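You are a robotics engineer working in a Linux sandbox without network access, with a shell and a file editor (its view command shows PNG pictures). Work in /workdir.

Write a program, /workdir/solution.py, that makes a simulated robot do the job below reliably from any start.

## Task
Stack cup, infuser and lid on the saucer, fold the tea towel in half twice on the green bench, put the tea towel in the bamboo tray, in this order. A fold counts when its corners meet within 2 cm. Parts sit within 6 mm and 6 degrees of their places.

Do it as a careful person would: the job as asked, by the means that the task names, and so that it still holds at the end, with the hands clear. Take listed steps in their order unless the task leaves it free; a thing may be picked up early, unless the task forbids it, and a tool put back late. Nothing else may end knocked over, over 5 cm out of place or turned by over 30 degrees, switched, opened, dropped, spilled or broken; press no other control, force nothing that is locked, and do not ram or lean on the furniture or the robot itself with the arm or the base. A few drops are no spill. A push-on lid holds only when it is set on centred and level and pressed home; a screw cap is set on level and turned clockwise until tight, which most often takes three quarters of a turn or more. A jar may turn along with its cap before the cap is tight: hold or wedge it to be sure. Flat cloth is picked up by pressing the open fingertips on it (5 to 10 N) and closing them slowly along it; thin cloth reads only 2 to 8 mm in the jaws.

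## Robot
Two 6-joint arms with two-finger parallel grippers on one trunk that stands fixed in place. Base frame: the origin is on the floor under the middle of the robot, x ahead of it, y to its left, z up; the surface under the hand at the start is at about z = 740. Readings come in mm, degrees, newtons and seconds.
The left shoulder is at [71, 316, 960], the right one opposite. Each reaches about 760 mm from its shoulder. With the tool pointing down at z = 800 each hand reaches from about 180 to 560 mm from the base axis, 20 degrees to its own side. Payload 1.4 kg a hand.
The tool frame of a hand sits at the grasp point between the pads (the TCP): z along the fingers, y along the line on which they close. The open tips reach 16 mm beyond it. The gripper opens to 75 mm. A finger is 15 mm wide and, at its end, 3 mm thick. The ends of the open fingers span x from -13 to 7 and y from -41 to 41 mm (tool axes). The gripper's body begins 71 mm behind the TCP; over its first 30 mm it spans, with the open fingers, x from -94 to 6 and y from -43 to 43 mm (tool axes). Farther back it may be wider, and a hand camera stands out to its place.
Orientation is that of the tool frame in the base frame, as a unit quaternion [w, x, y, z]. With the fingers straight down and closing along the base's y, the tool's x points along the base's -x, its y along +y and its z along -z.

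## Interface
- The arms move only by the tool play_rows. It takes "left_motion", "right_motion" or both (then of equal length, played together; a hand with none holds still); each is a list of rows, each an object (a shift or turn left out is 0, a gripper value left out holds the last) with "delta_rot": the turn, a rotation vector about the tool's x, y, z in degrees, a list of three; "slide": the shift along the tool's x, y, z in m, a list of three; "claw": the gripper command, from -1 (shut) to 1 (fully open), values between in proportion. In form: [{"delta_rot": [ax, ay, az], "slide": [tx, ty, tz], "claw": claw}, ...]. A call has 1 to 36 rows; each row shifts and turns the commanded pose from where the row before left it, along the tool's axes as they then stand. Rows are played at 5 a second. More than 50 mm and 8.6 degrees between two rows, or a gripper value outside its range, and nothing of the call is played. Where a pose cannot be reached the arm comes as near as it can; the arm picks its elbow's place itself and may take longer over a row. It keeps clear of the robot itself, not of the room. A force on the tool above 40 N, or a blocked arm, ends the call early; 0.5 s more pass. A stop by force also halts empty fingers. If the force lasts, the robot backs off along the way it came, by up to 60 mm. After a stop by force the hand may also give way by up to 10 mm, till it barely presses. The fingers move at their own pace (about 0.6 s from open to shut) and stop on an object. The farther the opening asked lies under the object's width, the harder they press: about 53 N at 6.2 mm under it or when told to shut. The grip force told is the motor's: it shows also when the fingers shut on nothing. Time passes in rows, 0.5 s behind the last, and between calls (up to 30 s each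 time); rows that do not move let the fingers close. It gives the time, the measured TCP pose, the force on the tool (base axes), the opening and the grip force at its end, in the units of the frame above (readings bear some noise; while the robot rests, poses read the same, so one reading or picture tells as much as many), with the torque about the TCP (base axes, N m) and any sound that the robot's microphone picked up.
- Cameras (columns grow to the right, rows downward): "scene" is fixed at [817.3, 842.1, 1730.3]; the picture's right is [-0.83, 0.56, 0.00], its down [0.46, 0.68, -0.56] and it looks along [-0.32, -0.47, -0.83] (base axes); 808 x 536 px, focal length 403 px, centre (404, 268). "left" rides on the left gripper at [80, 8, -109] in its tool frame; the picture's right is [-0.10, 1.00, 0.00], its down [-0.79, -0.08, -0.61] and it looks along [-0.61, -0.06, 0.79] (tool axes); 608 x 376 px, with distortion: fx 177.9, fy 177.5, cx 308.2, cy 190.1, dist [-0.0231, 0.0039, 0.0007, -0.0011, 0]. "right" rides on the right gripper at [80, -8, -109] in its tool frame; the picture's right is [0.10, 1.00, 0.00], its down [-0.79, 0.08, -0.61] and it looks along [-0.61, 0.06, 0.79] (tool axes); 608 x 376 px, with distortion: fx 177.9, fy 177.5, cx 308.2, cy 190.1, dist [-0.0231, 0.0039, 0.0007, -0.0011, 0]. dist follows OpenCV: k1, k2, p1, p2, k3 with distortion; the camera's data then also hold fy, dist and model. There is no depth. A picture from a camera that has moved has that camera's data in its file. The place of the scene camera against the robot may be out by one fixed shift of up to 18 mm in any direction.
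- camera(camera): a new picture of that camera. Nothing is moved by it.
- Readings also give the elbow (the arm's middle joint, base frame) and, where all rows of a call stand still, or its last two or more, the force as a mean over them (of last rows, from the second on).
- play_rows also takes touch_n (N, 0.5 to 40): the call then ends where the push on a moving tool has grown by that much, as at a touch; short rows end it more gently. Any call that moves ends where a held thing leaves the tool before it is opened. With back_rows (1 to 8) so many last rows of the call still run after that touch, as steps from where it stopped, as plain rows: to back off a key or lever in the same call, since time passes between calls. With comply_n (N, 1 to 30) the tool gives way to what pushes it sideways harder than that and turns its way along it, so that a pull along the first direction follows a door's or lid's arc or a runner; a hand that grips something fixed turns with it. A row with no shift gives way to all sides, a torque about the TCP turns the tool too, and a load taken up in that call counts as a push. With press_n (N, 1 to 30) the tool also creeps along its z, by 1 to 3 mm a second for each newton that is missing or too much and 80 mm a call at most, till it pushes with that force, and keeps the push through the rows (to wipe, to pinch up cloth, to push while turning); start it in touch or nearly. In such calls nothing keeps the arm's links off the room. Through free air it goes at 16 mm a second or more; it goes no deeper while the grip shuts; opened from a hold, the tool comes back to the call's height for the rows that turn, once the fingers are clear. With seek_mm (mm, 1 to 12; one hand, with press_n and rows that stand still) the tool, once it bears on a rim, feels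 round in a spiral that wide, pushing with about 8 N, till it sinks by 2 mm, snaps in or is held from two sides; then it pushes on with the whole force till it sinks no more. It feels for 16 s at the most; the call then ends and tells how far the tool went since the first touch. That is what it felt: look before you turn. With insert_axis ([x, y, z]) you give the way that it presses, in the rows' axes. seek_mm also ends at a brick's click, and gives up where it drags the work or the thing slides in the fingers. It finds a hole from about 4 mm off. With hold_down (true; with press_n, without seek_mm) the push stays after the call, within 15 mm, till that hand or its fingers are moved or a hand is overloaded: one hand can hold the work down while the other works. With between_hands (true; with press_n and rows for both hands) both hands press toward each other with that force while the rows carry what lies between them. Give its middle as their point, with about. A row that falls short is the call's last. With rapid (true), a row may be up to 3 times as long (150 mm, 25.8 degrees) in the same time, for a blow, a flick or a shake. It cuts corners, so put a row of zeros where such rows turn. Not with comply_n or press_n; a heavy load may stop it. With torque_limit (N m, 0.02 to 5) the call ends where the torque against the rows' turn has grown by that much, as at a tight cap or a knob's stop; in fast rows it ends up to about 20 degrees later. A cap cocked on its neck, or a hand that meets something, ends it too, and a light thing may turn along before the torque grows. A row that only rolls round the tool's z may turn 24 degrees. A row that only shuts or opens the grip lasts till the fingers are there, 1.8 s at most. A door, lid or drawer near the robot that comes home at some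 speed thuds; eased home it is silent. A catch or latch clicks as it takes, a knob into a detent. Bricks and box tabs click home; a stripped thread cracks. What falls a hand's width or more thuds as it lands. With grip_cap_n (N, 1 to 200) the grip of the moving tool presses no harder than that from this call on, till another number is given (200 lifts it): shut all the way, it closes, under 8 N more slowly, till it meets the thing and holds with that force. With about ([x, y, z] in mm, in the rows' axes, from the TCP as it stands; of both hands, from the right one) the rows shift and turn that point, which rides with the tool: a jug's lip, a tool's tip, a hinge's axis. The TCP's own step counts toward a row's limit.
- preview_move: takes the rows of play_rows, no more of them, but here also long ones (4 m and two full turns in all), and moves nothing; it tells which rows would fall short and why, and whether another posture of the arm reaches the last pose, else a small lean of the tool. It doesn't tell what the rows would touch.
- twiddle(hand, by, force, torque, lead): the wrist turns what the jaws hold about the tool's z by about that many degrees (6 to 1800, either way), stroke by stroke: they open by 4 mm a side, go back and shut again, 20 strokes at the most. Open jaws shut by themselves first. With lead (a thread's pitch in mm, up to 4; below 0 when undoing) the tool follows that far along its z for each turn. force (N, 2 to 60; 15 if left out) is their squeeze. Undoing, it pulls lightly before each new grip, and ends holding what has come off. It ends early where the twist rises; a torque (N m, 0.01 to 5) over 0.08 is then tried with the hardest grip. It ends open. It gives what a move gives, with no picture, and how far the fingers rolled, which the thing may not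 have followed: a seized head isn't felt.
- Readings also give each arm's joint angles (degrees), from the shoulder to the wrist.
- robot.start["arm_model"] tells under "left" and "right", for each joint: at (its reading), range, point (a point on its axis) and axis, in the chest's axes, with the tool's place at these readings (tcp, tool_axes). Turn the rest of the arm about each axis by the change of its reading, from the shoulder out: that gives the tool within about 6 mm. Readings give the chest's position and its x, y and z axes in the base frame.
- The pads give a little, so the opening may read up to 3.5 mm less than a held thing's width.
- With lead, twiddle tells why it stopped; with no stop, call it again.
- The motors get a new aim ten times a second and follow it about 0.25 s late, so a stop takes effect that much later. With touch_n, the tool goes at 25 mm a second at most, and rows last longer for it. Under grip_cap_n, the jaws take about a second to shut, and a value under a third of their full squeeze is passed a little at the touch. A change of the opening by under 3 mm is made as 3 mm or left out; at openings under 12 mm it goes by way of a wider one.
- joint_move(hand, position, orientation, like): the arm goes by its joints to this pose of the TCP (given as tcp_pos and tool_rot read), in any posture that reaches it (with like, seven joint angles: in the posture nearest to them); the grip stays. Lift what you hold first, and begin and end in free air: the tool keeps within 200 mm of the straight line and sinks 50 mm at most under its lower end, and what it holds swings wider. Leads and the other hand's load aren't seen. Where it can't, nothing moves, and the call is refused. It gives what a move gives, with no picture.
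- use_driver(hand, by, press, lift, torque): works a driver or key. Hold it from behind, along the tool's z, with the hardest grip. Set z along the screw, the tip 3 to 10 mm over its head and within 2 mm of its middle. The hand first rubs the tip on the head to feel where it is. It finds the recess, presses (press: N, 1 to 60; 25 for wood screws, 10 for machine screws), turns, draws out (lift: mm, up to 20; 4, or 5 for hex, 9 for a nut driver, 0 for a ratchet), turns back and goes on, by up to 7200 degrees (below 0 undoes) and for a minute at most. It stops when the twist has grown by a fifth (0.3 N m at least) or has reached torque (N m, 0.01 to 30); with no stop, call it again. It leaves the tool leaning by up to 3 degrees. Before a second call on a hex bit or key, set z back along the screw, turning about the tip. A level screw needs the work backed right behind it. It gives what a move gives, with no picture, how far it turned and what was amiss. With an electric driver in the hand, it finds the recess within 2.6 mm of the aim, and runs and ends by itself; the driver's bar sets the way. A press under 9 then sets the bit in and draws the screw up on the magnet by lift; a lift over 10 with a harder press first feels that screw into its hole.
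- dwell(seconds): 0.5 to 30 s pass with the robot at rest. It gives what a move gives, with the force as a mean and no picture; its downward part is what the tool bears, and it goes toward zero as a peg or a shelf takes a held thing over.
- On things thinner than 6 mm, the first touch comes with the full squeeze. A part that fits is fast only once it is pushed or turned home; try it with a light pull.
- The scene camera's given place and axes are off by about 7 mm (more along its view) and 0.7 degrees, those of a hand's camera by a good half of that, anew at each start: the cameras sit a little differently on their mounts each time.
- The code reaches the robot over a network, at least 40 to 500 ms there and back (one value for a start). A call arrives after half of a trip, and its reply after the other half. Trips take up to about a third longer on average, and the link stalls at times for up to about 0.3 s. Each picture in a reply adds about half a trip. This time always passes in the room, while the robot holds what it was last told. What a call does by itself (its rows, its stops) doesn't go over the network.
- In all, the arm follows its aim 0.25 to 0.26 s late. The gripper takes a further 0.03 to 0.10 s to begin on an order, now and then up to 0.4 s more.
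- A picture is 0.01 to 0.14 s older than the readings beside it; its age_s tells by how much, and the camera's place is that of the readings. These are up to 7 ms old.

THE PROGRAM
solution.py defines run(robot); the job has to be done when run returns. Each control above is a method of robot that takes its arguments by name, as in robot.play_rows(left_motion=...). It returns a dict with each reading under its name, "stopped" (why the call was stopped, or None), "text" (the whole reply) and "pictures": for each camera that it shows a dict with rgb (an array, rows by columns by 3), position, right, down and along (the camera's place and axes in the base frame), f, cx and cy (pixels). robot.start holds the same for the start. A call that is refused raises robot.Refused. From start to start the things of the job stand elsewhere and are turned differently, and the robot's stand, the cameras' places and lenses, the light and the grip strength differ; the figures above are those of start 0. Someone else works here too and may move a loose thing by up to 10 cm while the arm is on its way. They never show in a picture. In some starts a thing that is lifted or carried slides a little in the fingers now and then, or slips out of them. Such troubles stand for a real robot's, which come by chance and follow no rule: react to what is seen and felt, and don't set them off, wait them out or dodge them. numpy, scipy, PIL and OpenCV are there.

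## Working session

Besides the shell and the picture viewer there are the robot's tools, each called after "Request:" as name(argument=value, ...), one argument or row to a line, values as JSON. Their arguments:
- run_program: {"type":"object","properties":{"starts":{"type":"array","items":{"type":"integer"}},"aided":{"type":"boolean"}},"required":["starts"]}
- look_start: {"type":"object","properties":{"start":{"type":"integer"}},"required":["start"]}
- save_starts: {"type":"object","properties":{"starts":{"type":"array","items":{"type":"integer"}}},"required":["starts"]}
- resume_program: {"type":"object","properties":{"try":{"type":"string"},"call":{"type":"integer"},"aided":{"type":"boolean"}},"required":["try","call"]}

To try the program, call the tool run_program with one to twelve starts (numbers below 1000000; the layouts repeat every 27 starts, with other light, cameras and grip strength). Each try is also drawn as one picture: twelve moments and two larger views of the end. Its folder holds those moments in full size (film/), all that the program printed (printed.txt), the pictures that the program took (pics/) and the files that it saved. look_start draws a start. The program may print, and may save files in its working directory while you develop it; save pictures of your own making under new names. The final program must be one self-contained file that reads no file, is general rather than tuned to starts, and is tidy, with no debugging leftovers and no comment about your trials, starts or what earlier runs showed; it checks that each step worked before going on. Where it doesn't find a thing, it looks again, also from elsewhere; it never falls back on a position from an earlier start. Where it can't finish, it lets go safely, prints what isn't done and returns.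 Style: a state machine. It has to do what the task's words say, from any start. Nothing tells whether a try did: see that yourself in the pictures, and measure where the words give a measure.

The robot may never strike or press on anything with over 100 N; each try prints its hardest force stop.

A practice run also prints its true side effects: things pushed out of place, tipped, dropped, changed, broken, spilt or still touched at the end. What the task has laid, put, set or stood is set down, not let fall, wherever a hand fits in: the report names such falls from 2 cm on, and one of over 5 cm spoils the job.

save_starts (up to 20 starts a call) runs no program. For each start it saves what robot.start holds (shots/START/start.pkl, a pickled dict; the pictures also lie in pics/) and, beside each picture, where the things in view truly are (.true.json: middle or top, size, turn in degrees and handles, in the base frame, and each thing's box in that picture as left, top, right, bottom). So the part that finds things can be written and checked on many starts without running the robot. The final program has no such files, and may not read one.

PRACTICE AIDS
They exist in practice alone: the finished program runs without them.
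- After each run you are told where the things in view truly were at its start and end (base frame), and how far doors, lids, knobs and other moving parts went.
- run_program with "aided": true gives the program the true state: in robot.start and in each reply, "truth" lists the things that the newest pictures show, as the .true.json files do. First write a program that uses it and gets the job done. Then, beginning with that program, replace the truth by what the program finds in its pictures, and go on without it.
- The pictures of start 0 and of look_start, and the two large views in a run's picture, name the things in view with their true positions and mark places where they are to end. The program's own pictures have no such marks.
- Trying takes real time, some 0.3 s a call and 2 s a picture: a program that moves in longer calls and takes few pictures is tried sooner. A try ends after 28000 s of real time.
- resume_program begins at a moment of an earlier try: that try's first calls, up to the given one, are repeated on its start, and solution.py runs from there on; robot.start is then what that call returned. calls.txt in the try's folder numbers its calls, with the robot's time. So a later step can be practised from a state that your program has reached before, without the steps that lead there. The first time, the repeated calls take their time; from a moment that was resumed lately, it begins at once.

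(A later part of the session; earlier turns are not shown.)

```bash
cd /workdir; wc -l src/*.py dev/*.py
```

```text
   207 src/a_geometry.py
   382 src/b_pictures.py
   170 src/c_parts.py
    69 src/d_outlines.py
   206 src/e_body.py
   278 src/f_stack.py
   307 src/g_towel.py
     9 dev/build.py
    27 dev/cloth_only.py
  1621 dev/core.py
    46 dev/ev.py
    36 dev/fit2.py
    32 dev/fit3.py
    37 dev/fitk.py
    56 dev/gt.py
    13 dev/gt3.py
    48 dev/hooks.py
    72 dev/lib0.py
    26 dev/rec.py
    36 dev/shape.py
    44 dev/tutil.py
    73 dev/x1.py
    16 dev/x2.py
    29 dev/x3_endover.py
   146 dev/x4.py
   116 dev/xp.py
   204 dev/xq.py
    27 dev/xr.py
  4333 total
```

```bash
cd /workdir; cat src/e_body.py
```

```text
# ---------------------------------------------------------------------------- moving and looking

ROW_TIME = 0.2
ROWS_PER_CALL = 36
JOINT_SPEED = 55.0


class Trouble(Exception):
    """A step did not go as planned."""


class Block(namedtuple("Block", "middle half rounding top")):
    """Something to keep clear of: a box with rounded sides that reaches up to a height."""

    def gaps(self, some):
        aside = norm(np.maximum(abs(some[:, :2] - self.middle[:2]) - self.half, 0)) - self.rounding
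        above = some[:, 2] - self.top
        outside = np.hypot(np.maximum(aside, 0), np.maximum(above, 0))
        return outside + np.minimum(np.maximum(aside, above), 0) - some[:, 3]


BENCH_BLOCK = Block(np.zeros(2), 5000.0, 0.0, BENCH_Z)
TRUNK_BLOCKS = [Block(BEAM.mean(0), np.ptp(BEAM, axis=0)[:2] / 2, 0.0, BEAM[:, 2].max()),
                *(Block(SHOULDER[hand], 0.0, 52.0, 1000.0) for hand in HANDS)]


def room_for(hand, pose, opening, blocks, fingers=True):
    """How far the hand and its wrist keep from the trunk and from these blocks."""
    some = balls(hand, pose, opening)[0 if fingers else 2 * len(FINGER_BALLS):TOOL_BALLS + 3]
    return min(block.gaps(some).min() for block in blocks + TRUNK_BLOCKS)


def room_between(left, right):
    """How far the arms keep from each other with their tools at these poses."""
    some, others = balls("left", left, 0.0)[:, None], balls("right", right, 0.0)
    return (norm(some[..., :3] - others[:, :3]) - some[..., 3] - others[:, 3]).min()


def swing(hand, start, goal, arch, count):
    """Poses on the way from start to goal by the joints, with the arm raised midway by arch."""
    q0, q1 = inverse(hand, start)[0], inverse(hand, goal)[0]
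    path = []
    for t in np.linspace(0, 1, count + 1)[1:-1]:
        lift = arch * np.sin(np.pi * t) ** 0.7 * np.array([0, -1, 0, 0.5, 0, 0])
        q = np.clip(q0 + (q1 - q0) * t + lift, JOINT_LOW + 3, JOINT_HIGH - 3)
        path.append(forward(hand, q)[0])
    return path + [goal]


def claw(opening):
    return float(np.clip(2 * opening / FULL_OPENING - 1, -1, 1))


def row(start, end, opening=None):
    """The row that leads from one pose to the next."""
    step = start.inverse() @ end
    grip = {} if opening is None else {"claw": claw(opening)}
    return {"slide": (step.p / 1000).tolist(), "delta_rot": turn_of(step.R).tolist(), **grip}


def camera_pose(data):
    u, _, v = np.linalg.svd(np.c_[data["right"], data["down"], data["along"]])
    return Pose(np.array(data["position"], float), u @ v)


class Body:
    """Both arms and all cameras, spoken to in the corrected frame."""

    def __init__(self, robot):
        self.robot, self.state = robot, robot.start
        self.chroma = {}
        pictures = robot.start["pictures"]
        scene = Picture(pictures["scene"], camera_pose(pictures["scene"]))
        scene.hide_beam()
        self.calibration = Calibration(find_bench(scene))
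        for name in ("scene",) + HANDS:
            self.develop(name, pictures[name])

    def read(self, hand):
        w, x, y, z = self.state[hand + "_tool_rot"]
        return Pose(np.array(self.state[hand + "_tcp_pos"], float),
                    Rotation.from_quat([x, y, z, w]).as_matrix())

    def pose(self, hand):
        return self.calibration.true_pose(hand, self.read(hand))

    def opening(self, hand):
        return self.state[hand + "_width"]

    def reaches(self, hand, pose, spare=8.0):
        return in_reach(hand, pose, spare - 25) and in_reach(
            hand, self.calibration.read_pose(hand, pose), spare)

    def look(self, name):
        return self.develop(name, self.robot.camera(camera=name)["pictures"][name])

    def develop(self, name, data):
        """Make a Picture of a camera's data, and learn from it where that camera is."""
        calibration, read = self.calibration, camera_pose(data)
        if name != "scene":
            read = Pose(self.read(name).p, read.R @ CAMERA_MOUNT[name].R.T)
        pose = calibration.camera(name, read)(calibration.x[calibration.PART[name]])
        picture = Picture(data, pose, self.chroma.get(name))
        self.chroma[name] = picture.bench_chroma
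        if name != "scene":
            if self.opening(name) > FULL_OPENING - 2 and not calibration.knows_mount(name):
                calibration.fit_fingers(name, picture, self.opening(name))
            picture.hide_hand(calibration.mount(name), self.opening(name))
        picture.hide_beam()
        for hand in HANDS:
            if hand != name:
                picture.hide_balls(balls(hand, self.pose(hand), self.opening(hand)))
        calibration.fit_bench(name, read, picture)
        return picture

    def play(self, rows, **options):
        """Play rows of equal length for one hand or both. Returns why they stopped early."""
        for first in range(0, len(next(iter(rows.values()))), ROWS_PER_CALL):
            motions = {hand + "_motion": some[first:first + ROWS_PER_CALL]
                       for hand, some in rows.items()}
            self.state = self.robot.play_rows(**motions, **options)
            if self.state["stopped"]:
                return self.state["stopped"]
            if "out of reach" in self.state["text"]:
                return "out of reach"
        return None

    def reads(self, paths):
        """The paths as the arms would read them, each from where its hand stands."""
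        return {hand: [self.read(hand)] + [self.calibration.read_pose(hand, pose) for pose in path]
                for hand, path in paths.items()}

    def can(self, paths):
        """Whether the robot would get through these waypoints without meeting itself."""
        motions = {hand + "_motion": [row(a, b) for a, b in zip(poses, poses[1:])]
                   for hand, poses in self.reads(paths).items()}
        return "fall short" not in self.robot.preview_move(**motions)["text"]

    def move(self, paths, speed=200.0, spin=38.0, opening=None, **options):
        """Lead the hands through their waypoints, in step with each other."""
        reads = self.reads(paths)
        twists = {hand: np.array([a.twist_to(b) for a, b in zip(poses, poses[1:])])
                  for hand, poses in reads.items()}
        seconds = 1e-3
        for hand, poses in reads.items():
            joints = np.diff([inverse(hand, pose)[0] for pose in poses], axis=0)
            seconds = np.maximum(seconds, np.max([norm(twists[hand][:, :3]) / speed,
                                                  norm(twists[hand][:, 3:]) / spin,
                                                  abs(joints).max(1) / JOINT_SPEED], axis=0))
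        clock = np.r_[0, np.cumsum(seconds)]
        ticks = np.linspace(0, clock[-1], 1 + int(np.ceil(clock[-1] / ROW_TIME)))
        progress = np.interp(ticks, clock, np.arange(len(clock)))
        legs = np.minimum(progress.astype(int), len(seconds) - 1)
        rows = {}
        for hand, poses in reads.items():
            steps = [poses[k].nudged((t - k) * twists[hand][k]) for t, k in zip(progress, legs)]
            rows[hand] = [row(a, b, opening) for a, b in zip(steps, steps[1:])]
        return self.play(rows, **options)

    def lead(self, paths, **options):
        """Move, and take an early stop for trouble."""
        stopped = self.move(paths, **options)
        if stopped:
            raise Trouble(f"the arm stopped ({stopped})")

    def settle(self, goals, tolerance=1.0, tries=3):
        """Work off what sag and friction have left between the hands and their goals."""
        for _ in range(tries):
            off = {hand: [goal] for hand, goal in goals.items()
                   if norm(self.pose(hand).p - goal.p) > tolerance}
            if not off or self.move(off, speed=60.0):
                return

    def way_for(self, goals, blocks):
        """Swings to these goals, in an arch that is as high as it has to be; None if there is none."""
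        for arch in (0, 6, 12, 20, 30, 42):
            paths = {hand: swing(hand, self.pose(hand), goal, arch, 12)
                     for hand, goal in goals.items()}
            rooms = [[room_for(hand, pose, self.opening(hand), blocks + [BENCH_BLOCK])
                      for pose in [self.pose(hand)] + path] for hand, path in paths.items()]
            clear = all(min(room) >= min(25, room[0] - 2, room[-1] - 2) for room in rooms)
            if clear and self.can(paths):
                return paths
        return None

    def travel(self, goals, blocks, opening=None):
        """Swing empty hands to their goals: together if they can, else one after the other."""
        for hands in [list(goals)] + [[hand] for hand in goals if len(goals) > 1]:
            paths = self.way_for({hand: goals[hand] for hand in hands}, blocks)
            if paths:
                self.lead(paths, opening=opening)
                rest = {hand: goal for hand, goal in goals.items() if hand not in hands}
                return rest and self.travel(rest, blocks, opening)
        raise Trouble("no free way for the arm")

    def grip(self, hands, opening, pace=12.0, **options):
        """Open or shut the fingers by so many mm a row."""
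        for _ in range(5):
            count = max(2, int(max(abs(self.opening(hand) - opening) for hand in hands) / pace))
            rows = {hand: [{"claw": claw(width), "delta_rot": [0, 0, 0.02 * (-1) ** k]} for k, width
                           in enumerate(np.linspace(self.opening(hand), opening, count + 1)[1:])]
                    + [{}] * 2 for hand in hands}
            if not self.play(rows, **options):
                return
```

```bash
cd /workdir; cat src/g_towel.py
```

```text
# ---------------------------------------------------------------------------- folding

Fold = namedtuple("Fold", "way press trail")
FOLDS = (Fold(towards(-90), 7.0, {"left": 20.0, "right": 6.0}),
         Fold(towards(0), 20.0, {"left": 30.0, "right": 30.0}))
Pinch = namedtuple("Pinch", "ahead left yaw tilt")
PINCH_OPENING = 48.0
NEAREST_HEM, SPINE_Y = 294.0, -105.0
TRAY_HEIGHT = 30.0
BITE, BITE_HEIGHT, DIAGONAL = 48.0, 7.0, -55.0
EASINGS = ((1, 0), (0.6, 0), (0.6, 15), (0.25, 15), (0, 30), (-0.5, 30), (-1, 45))
LAYING = ((1, 72, 1, 30, 0), (1, 48, 1, -2, 0.2), (0.545, 45, 0.72, 0, 0.5), (0.28, 42, 0.38, 0, 0.8),
          (0, 52, 0, 16, 1), (0, 35, 0, 7, 1), (0, 0, 0, 6, 1))
LEANS = sorted((0.4 * abs(about) + abs(across) + 1e-3 * (about ** 2 + across ** 2), about, across)
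               for about in range(-60, 61, 5) for across in range(-30, 31, 5))
SKEWS = sorted((0.5 * tilt + abs(yaw), tilt, yaw) for tilt in range(0, 21, 2)
               for yaw in range(-18, 19, 3))


def on_tips(point, height, R):
    """The tool's pose with its fingertips so high over a place."""
    return Pose(at(point, height) - TIP * R[:, 2], R)


def tips(pose):
    return pose.apply([0, 0, TIP])


def raised(poses, height):
    return {hand: pose.shifted(height * UP) for hand, pose in poses.items()}


def direct(poses):
    return {hand: [pose] for hand, pose in poses.items()}


class Folder:
    """Folds the towel with both hands: each fold is lifted by its crease and laid down."""

    def __init__(self, body, stacker):
        self.body, self.stacker = body, stacker
        self.towel = self.tray = self.size = self.grasps = None
        self.folds = 0

    @property
    def fold(self):
        return FOLDS[self.folds]

    @property
    def near_hem(self):
        """How near the towel may lie: on the bench, and with room for a hand beside the trunk."""
        return max(self.body.calibration.bench.p[0] - BENCH_HALF[0] + 15, NEAREST_HEM)

    @property
    def lane(self):
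        """From where to where the bench is free between the tray and the saucer."""
        return self.tray.corners[:, 1].max(), self.stacker.where[SAUCER].p[1] - SAUCER.radius

    def blocks(self):
        if self.tray is None:
            return self.stacker.blocks()
        half = np.ptp(self.tray.corners, axis=0)[:2] / 2
        return self.stacker.blocks() + [Block(self.tray.middle, half, 0.0, BENCH_Z + TRAY_HEIGHT)]

    def look(self, *names):
        pictures = [self.body.look(name) for name in names or (*HANDS, "scene")]
        for part, pose in self.stacker.where.items():
            part.hide(pictures, pose)
        return pictures

    def find(self, pictures):
        bench = self.body.calibration.bench
        towel = Outline.find(pictures, bench, "cloth", 1.0, "blue")
        if towel is None:
            raise Trouble("the towel is not to be seen")
        self.towel = towel
        note("towel", towel)

    def survey(self):
        """Find the towel and the tray from above."""
        bench = self.body.calibration.bench
        middle = bench.p if self.towel is None else self.towel.middle
        goals = {hand: self.reaching(hand, [310, middle[1] + 210 * SIDE[hand]], 220,
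                                     pointing_down(-15 * SIDE[hand]), towards(0))
                 for hand in HANDS}
        self.body.travel(goals, self.blocks(), PINCH_OPENING)
        pictures = self.look()
        self.find(pictures)
        self.tray = Outline.find(pictures, self.body.calibration.bench, "wood", TRAY_HEIGHT)
        if self.tray is None:
            raise Trouble("the tray is not to be seen")
        note("tray", self.tray)
        if not self.folds:
            self.size = np.array([self.towel.depths.mean(), self.towel.widths.mean()])

    def reaching(self, hand, point, height, R, axis):
        """The pose in reach that is nearest to the one wished.

        It leans about the given axis rather than across it."""
        for _, about, across in LEANS:
            pose = on_tips(point, height, turn(about * axis) @ turn(across * np.cross(axis, UP)) @ R)
            if self.body.reaches(hand, pose):
                return pose
        raise Trouble(f"a place is out of the {hand} hand's reach")

    def press(self, poses, force):
        """Set the open fingertips on the cloth. Returns the options that keep them pressed."""
        body = self.body
        body.lead(direct(raised(poses, 12)))
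        body.settle(raised(poses, 10))
        body.move(direct(raised(poses, 4)), speed=40)
        down = unit(sum(-UP @ pose.R for pose in poses.values()))
        pressing = {"press_n": force, "insert_axis": down.tolist()}
        body.play({hand: [{}] * 6 for hand in poses}, **pressing)
        note("pressed", *(body.pose(hand).p - pose.p for hand, pose in poses.items()))
        return pressing

    def rise(self, height, hands=HANDS):
        self.body.move({hand: [self.body.pose(hand).shifted(height * UP)] for hand in hands})

    def shift_needed(self):
        """How the spread towel has to move for both hands to get at its middle line."""
        towel, (right, left) = self.towel, self.lane
        shift = self.near_hem - towel.point(-1, 0)[0]
        half = np.ptp(towel.corners[:, 1]) / 2 + 10
        aside = max(0, right + half - towel.middle[1]) - max(0, towel.middle[1] + half - left)
        return np.array([shift + 8 * np.sign(shift), aside, 0.0]) * (not -35 < shift < 7)

    def slide(self, shift):
        """Draw the towel over the bench, with the fingertips pressed on its leading side."""
        body, ahead = self.body, 0.8 * np.sign(shift[0])
        for tilt in range(0, 46, 3):
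            poses = {}
            for hand in HANDS:
                point = self.towel.point(ahead, 0.6 * SIDE[hand])
                poses[hand] = on_tips(point, 0, pointing_down(bearing(hand, point), tilt))
            if all(body.reaches(hand, pose.shifted(way), 20) for hand, pose in poses.items()
                   for way in (0 * UP, 50 * UP, shift, shift + 50 * UP)):
                break
        note("slide", shift, tilt)
        body.travel(raised(poses, 50), self.blocks(), PINCH_OPENING)
        pressing = self.press(poses, FOLDS[0].press)
        apart = {hand: [0, 7 * SIDE[hand], 0] for hand in HANDS}
        body.move({hand: [body.pose(hand).shifted(share * (shift + apart[hand])) for share in (0.5, 1)]
                   for hand in HANDS}, speed=50, **pressing)
        note("slid", *(body.pose(hand).p - pose.p for hand, pose in poses.items()))
        self.rise(50)

    def pinches(self):
        """Where and how the hands take the ends of the next crease."""
        if self.folds:
            width = self.towel.widths.mean()
            return {"left": Pinch(0, 1 - 70 / width, -90, 22),
                    "right": Pinch(0, 50 / width - 1, 90, 22)}
        share = 1 - 70 / self.size[0]
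        return {"left": Pinch(-share, 0, 0, 25), "right": Pinch(share, 0, 0, 32)}

    def pinch_pose(self, hand, pinch):
        """The pose in reach that comes nearest to a pinch."""
        point = self.towel.point(pinch.ahead, pinch.left)
        for _, tilt, yaw in SKEWS:
            pose = on_tips(point, 0, pointing_down(self.towel.yaw + pinch.yaw + yaw, pinch.tilt + tilt))
            if self.body.reaches(hand, pose):
                note("skew", hand, tilt, yaw)
                return pose
        raise Trouble(f"the towel is out of the {hand} hand's reach")

    def laying(self, poses, trailing, outward):
        """The hands' ways from a pinch: up till the towel hangs free, then down in an arc that
        lays both its halves out, and on a little to draw them taut."""
        fold, (right, left) = self.fold, self.lane
        hang = abs(fold.way[:2]) @ self.size / 2 - 19
        middle = sum(map(tips, poses.values())) / 2
        if self.folds:
            end = np.array([self.near_hem + (40 + hang if fold.way[0] > 0 else 20) + outward, middle[1], 0])
        else:
            spine = max(right + 36, min(SPINE_Y, left - hang - 80))
            end = np.array([self.near_hem + self.size[0] / 2 + outward, spine, 0])
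        stations = [(end - (share * hang + run) * fold.way, rest * hang + height, 1, trail)
                    for share, run, rest, height, trail in LAYING]
        stations[:0] = (middle, 60, 0, 0), (0.7 * middle + 0.3 * stations[0][0], hang - 10, 0.5, 0)
        paths = {hand: [] for hand in HANDS}
        for place, height, turned, trail in stations:
            spin = rot_z(-turned * self.towel.yaw)
            axis = spin @ rot_z(self.towel.yaw) @ np.cross(UP, fold.way)
            for hand, pose in poses.items():
                offset = spin @ (tips(pose) - middle)
                lean = turn(trail * fold.trail[hand] * (1 if hand == "right" else trailing) * axis)
                paths[hand].append(self.reaching(hand, place + offset + 1.5 * unit(offset), height,
                                                 lean @ spin @ pose.R, axis))
        return paths

    def plan_laying(self, poses, approach):
        """The first way of laying down, from the best to the easiest, that the arms get through."""
        for easing in EASINGS:
            paths = self.laying(poses, *easing)
            if self.body.can({hand: approach[hand] + paths[hand] for hand in HANDS}):
                note("easing", easing, *([np.degrees(np.arcsin(-p.R[:, 2] @ self.fold.way)) for p in paths[h]] for h in HANDS))
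                return paths
        raise Trouble("the arms would be in each other's way")

    def look_again(self):
        """Take new pictures, and make sure that the towel has stayed where it was."""
        was, pictures = self.towel, self.look()
        self.find(pictures)
        if norm(self.towel.corners - was.corners).max() > 25:
            raise Trouble("the towel is not where it was")
        return pictures

    def pinch(self):
        """Pinch up both ends of the next crease, each where its own hand sees the middle."""
        body, pinches = self.body, self.pinches()
        poses = {hand: self.pinch_pose(hand, pinches[hand]) for hand in HANDS}
        hovers = {hand: self.reaching(hand, tips(pose) + [0, 45 * SIDE[hand], 0], 85, pose.R,
                                      np.cross(UP, self.fold.way)) for hand, pose in poses.items()}
        body.travel(hovers, self.blocks(), PINCH_OPENING)
        self.plan_laying(poses, direct(poses))
        for hand, picture in zip(HANDS, self.look_again()):
            seen = self.towel.fit([picture], "cloth", 1.0, 4.0)
            poses[hand] = on_tips(seen.point(*pinches[hand][:2]), 0, poses[hand].R)
        note("aim", *map(tips, poses.values()))
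        pressing = self.press(poses, self.fold.press)
        body.grip(HANDS, 0, 10.0, **pressing)
        way = rot_z(self.towel.yaw) @ self.fold.way
        drawn = self.towel.corners - 12 * np.sign((self.towel.corners - self.towel.middle) @ way)[:, None] * way
        seen = Outline(drawn).fit(self.look(), "cloth", 1.0, 12.0)
        lopsided = [2 * (tips(body.pose(hand)) - seen.point(*pinches[hand][:2])) @ way for hand in HANDS]
        note("PINCHED", [body.opening(hand) for hand in HANDS], lopsided, seen)
        if not all(body.opening(hand) > 0.8 for hand in HANDS):
            body.grip(HANDS, PINCH_OPENING, 10.0, **pressing)
            self.rise(60)
            raise Trouble("the pinch did not take the towel")
        self.grasps = {hand: on_tips(tips(body.pose(hand)), 0, pose.R) for hand, pose in poses.items()}

    def lay(self):
        """Lift the pinched towel, lay it down folded and let go."""
        body = self.body
        paths = self.plan_laying(self.grasps, {hand: [] for hand in HANDS})
        body.lead({hand: path[:3] for hand, path in paths.items()}, speed=120)
        note("top", [body.opening(hand) for hand in HANDS])
        body.lead({hand: path[3:-2] for hand, path in paths.items()}, speed=120)
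        body.lead({hand: path[-2:] for hand, path in paths.items()}, speed=70)
        note("down", *(tips(body.pose(hand)) for hand in HANDS))
        body.grip(HANDS, 26)
        body.move({hand: [body.pose(hand).shifted(6 * self.fold.way + 45 * UP)] for hand in HANDS},
                  speed=150)
        self.folds += 1

    def bite_pose(self, inner, out, R, opening):
        """The tool's pose with one fingertip on top of the towel and the other beside it."""
        lean = turn(min(20, heading([opening + 3, BITE_HEIGHT])) * np.cross(UP, out))
        return on_tips(inner, BITE_HEIGHT, lean @ R).shifted(opening / 2 * lean @ out)

    def bite(self):
        """Take the corner where the free corners meet, so that no layer can slide.

        One fingertip pins the layers, and the other sweeps the corner up against it."""
        body, hand = self.body, "right"
        out = -towards(self.towel.yaw + DIAGONAL)
        R = pointing_down(heading(out) - 90)
        inner = self.towel.corners[3] - BITE * out
        R = self.reaching(hand, inner + BITE / 2 * out, 30, R, out).R
        aside = self.reaching("left", [400, self.towel.middle[1] + 330], 200,
                              pointing_down(-60, 15), towards(0))
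        body.travel({"left": aside, hand: self.bite_pose(inner, out, R, BITE + 16).shifted(75 * UP)},
                    self.blocks(), BITE + 16)
        pictures = self.look_again()
        inner = self.towel.fit(pictures[1:2], "cloth", 5.0, 4.0).corners[3] - BITE * out
        note("bite at", inner + BITE * out, self.towel.corners[3])
        self.press({hand: self.bite_pose(inner, out, R, BITE + 16).shifted(2 * UP)}, 7)
        for _ in range(5):
            widths = np.linspace(body.opening(hand), 0, 1 + max(2, int(body.opening(hand) / 4)))
            poses = [self.bite_pose(inner, out, R, max(width, 6)) for width in widths]
            rows = list(map(row, poses, poses[1:], widths[1:])) + [{}] * 2
            if not body.play({hand: rows}, press_n=7,
                             insert_axis=(-UP @ body.pose(hand).R).tolist()):
                break
        note("!BITTEN", body.opening(hand))
        return inner, out, R

    def put_in_tray(self, inner, out, R):
        """Lift the towel by its corner, and lay it out along the tray's diagonal."""
        body, hand = self.body, "right"
        about = wrap(self.tray.yaw - self.towel.yaw - 90)
        way = rot_z(about) @ out
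        end = self.tray.middle + (norm(self.size) / 4 - 2 - BITE) * way

        def pose(point, height, turned):
            spin = rot_z(turned * about)
            return self.reaching(hand, point, height, spin @ R, spin @ np.cross(UP, out))

        lifted, over = inner - 130 * out, end - 255 * way
        body.lead({hand: [pose(inner, 60, 0), pose(inner - 50 * out, 160, 0), pose(lifted, 285, 0)]},
                  speed=120)
        note("hang", body.opening(hand))
        body.lead({hand: [pose((lifted + over) / 2, 285, 0.5), pose(over, 285, 1)]}, speed=120)
        note("over", body.opening(hand))
        body.lead({hand: [pose(end - run * way, height, 1) for run, height in (
            (245, 245), (190, 220), (100, 160), (35, 85), (8, 35), (0, 18))]}, speed=100)
        note("!laid", body.opening(hand))
        body.grip([hand], 40, 8.0)
        last = body.pose(hand)
        body.move({hand: [last.shifted(-50 * last.R[:, 2]), last.shifted(150 * UP - 80 * way)]},
                  speed=120)
        note("!END")
```

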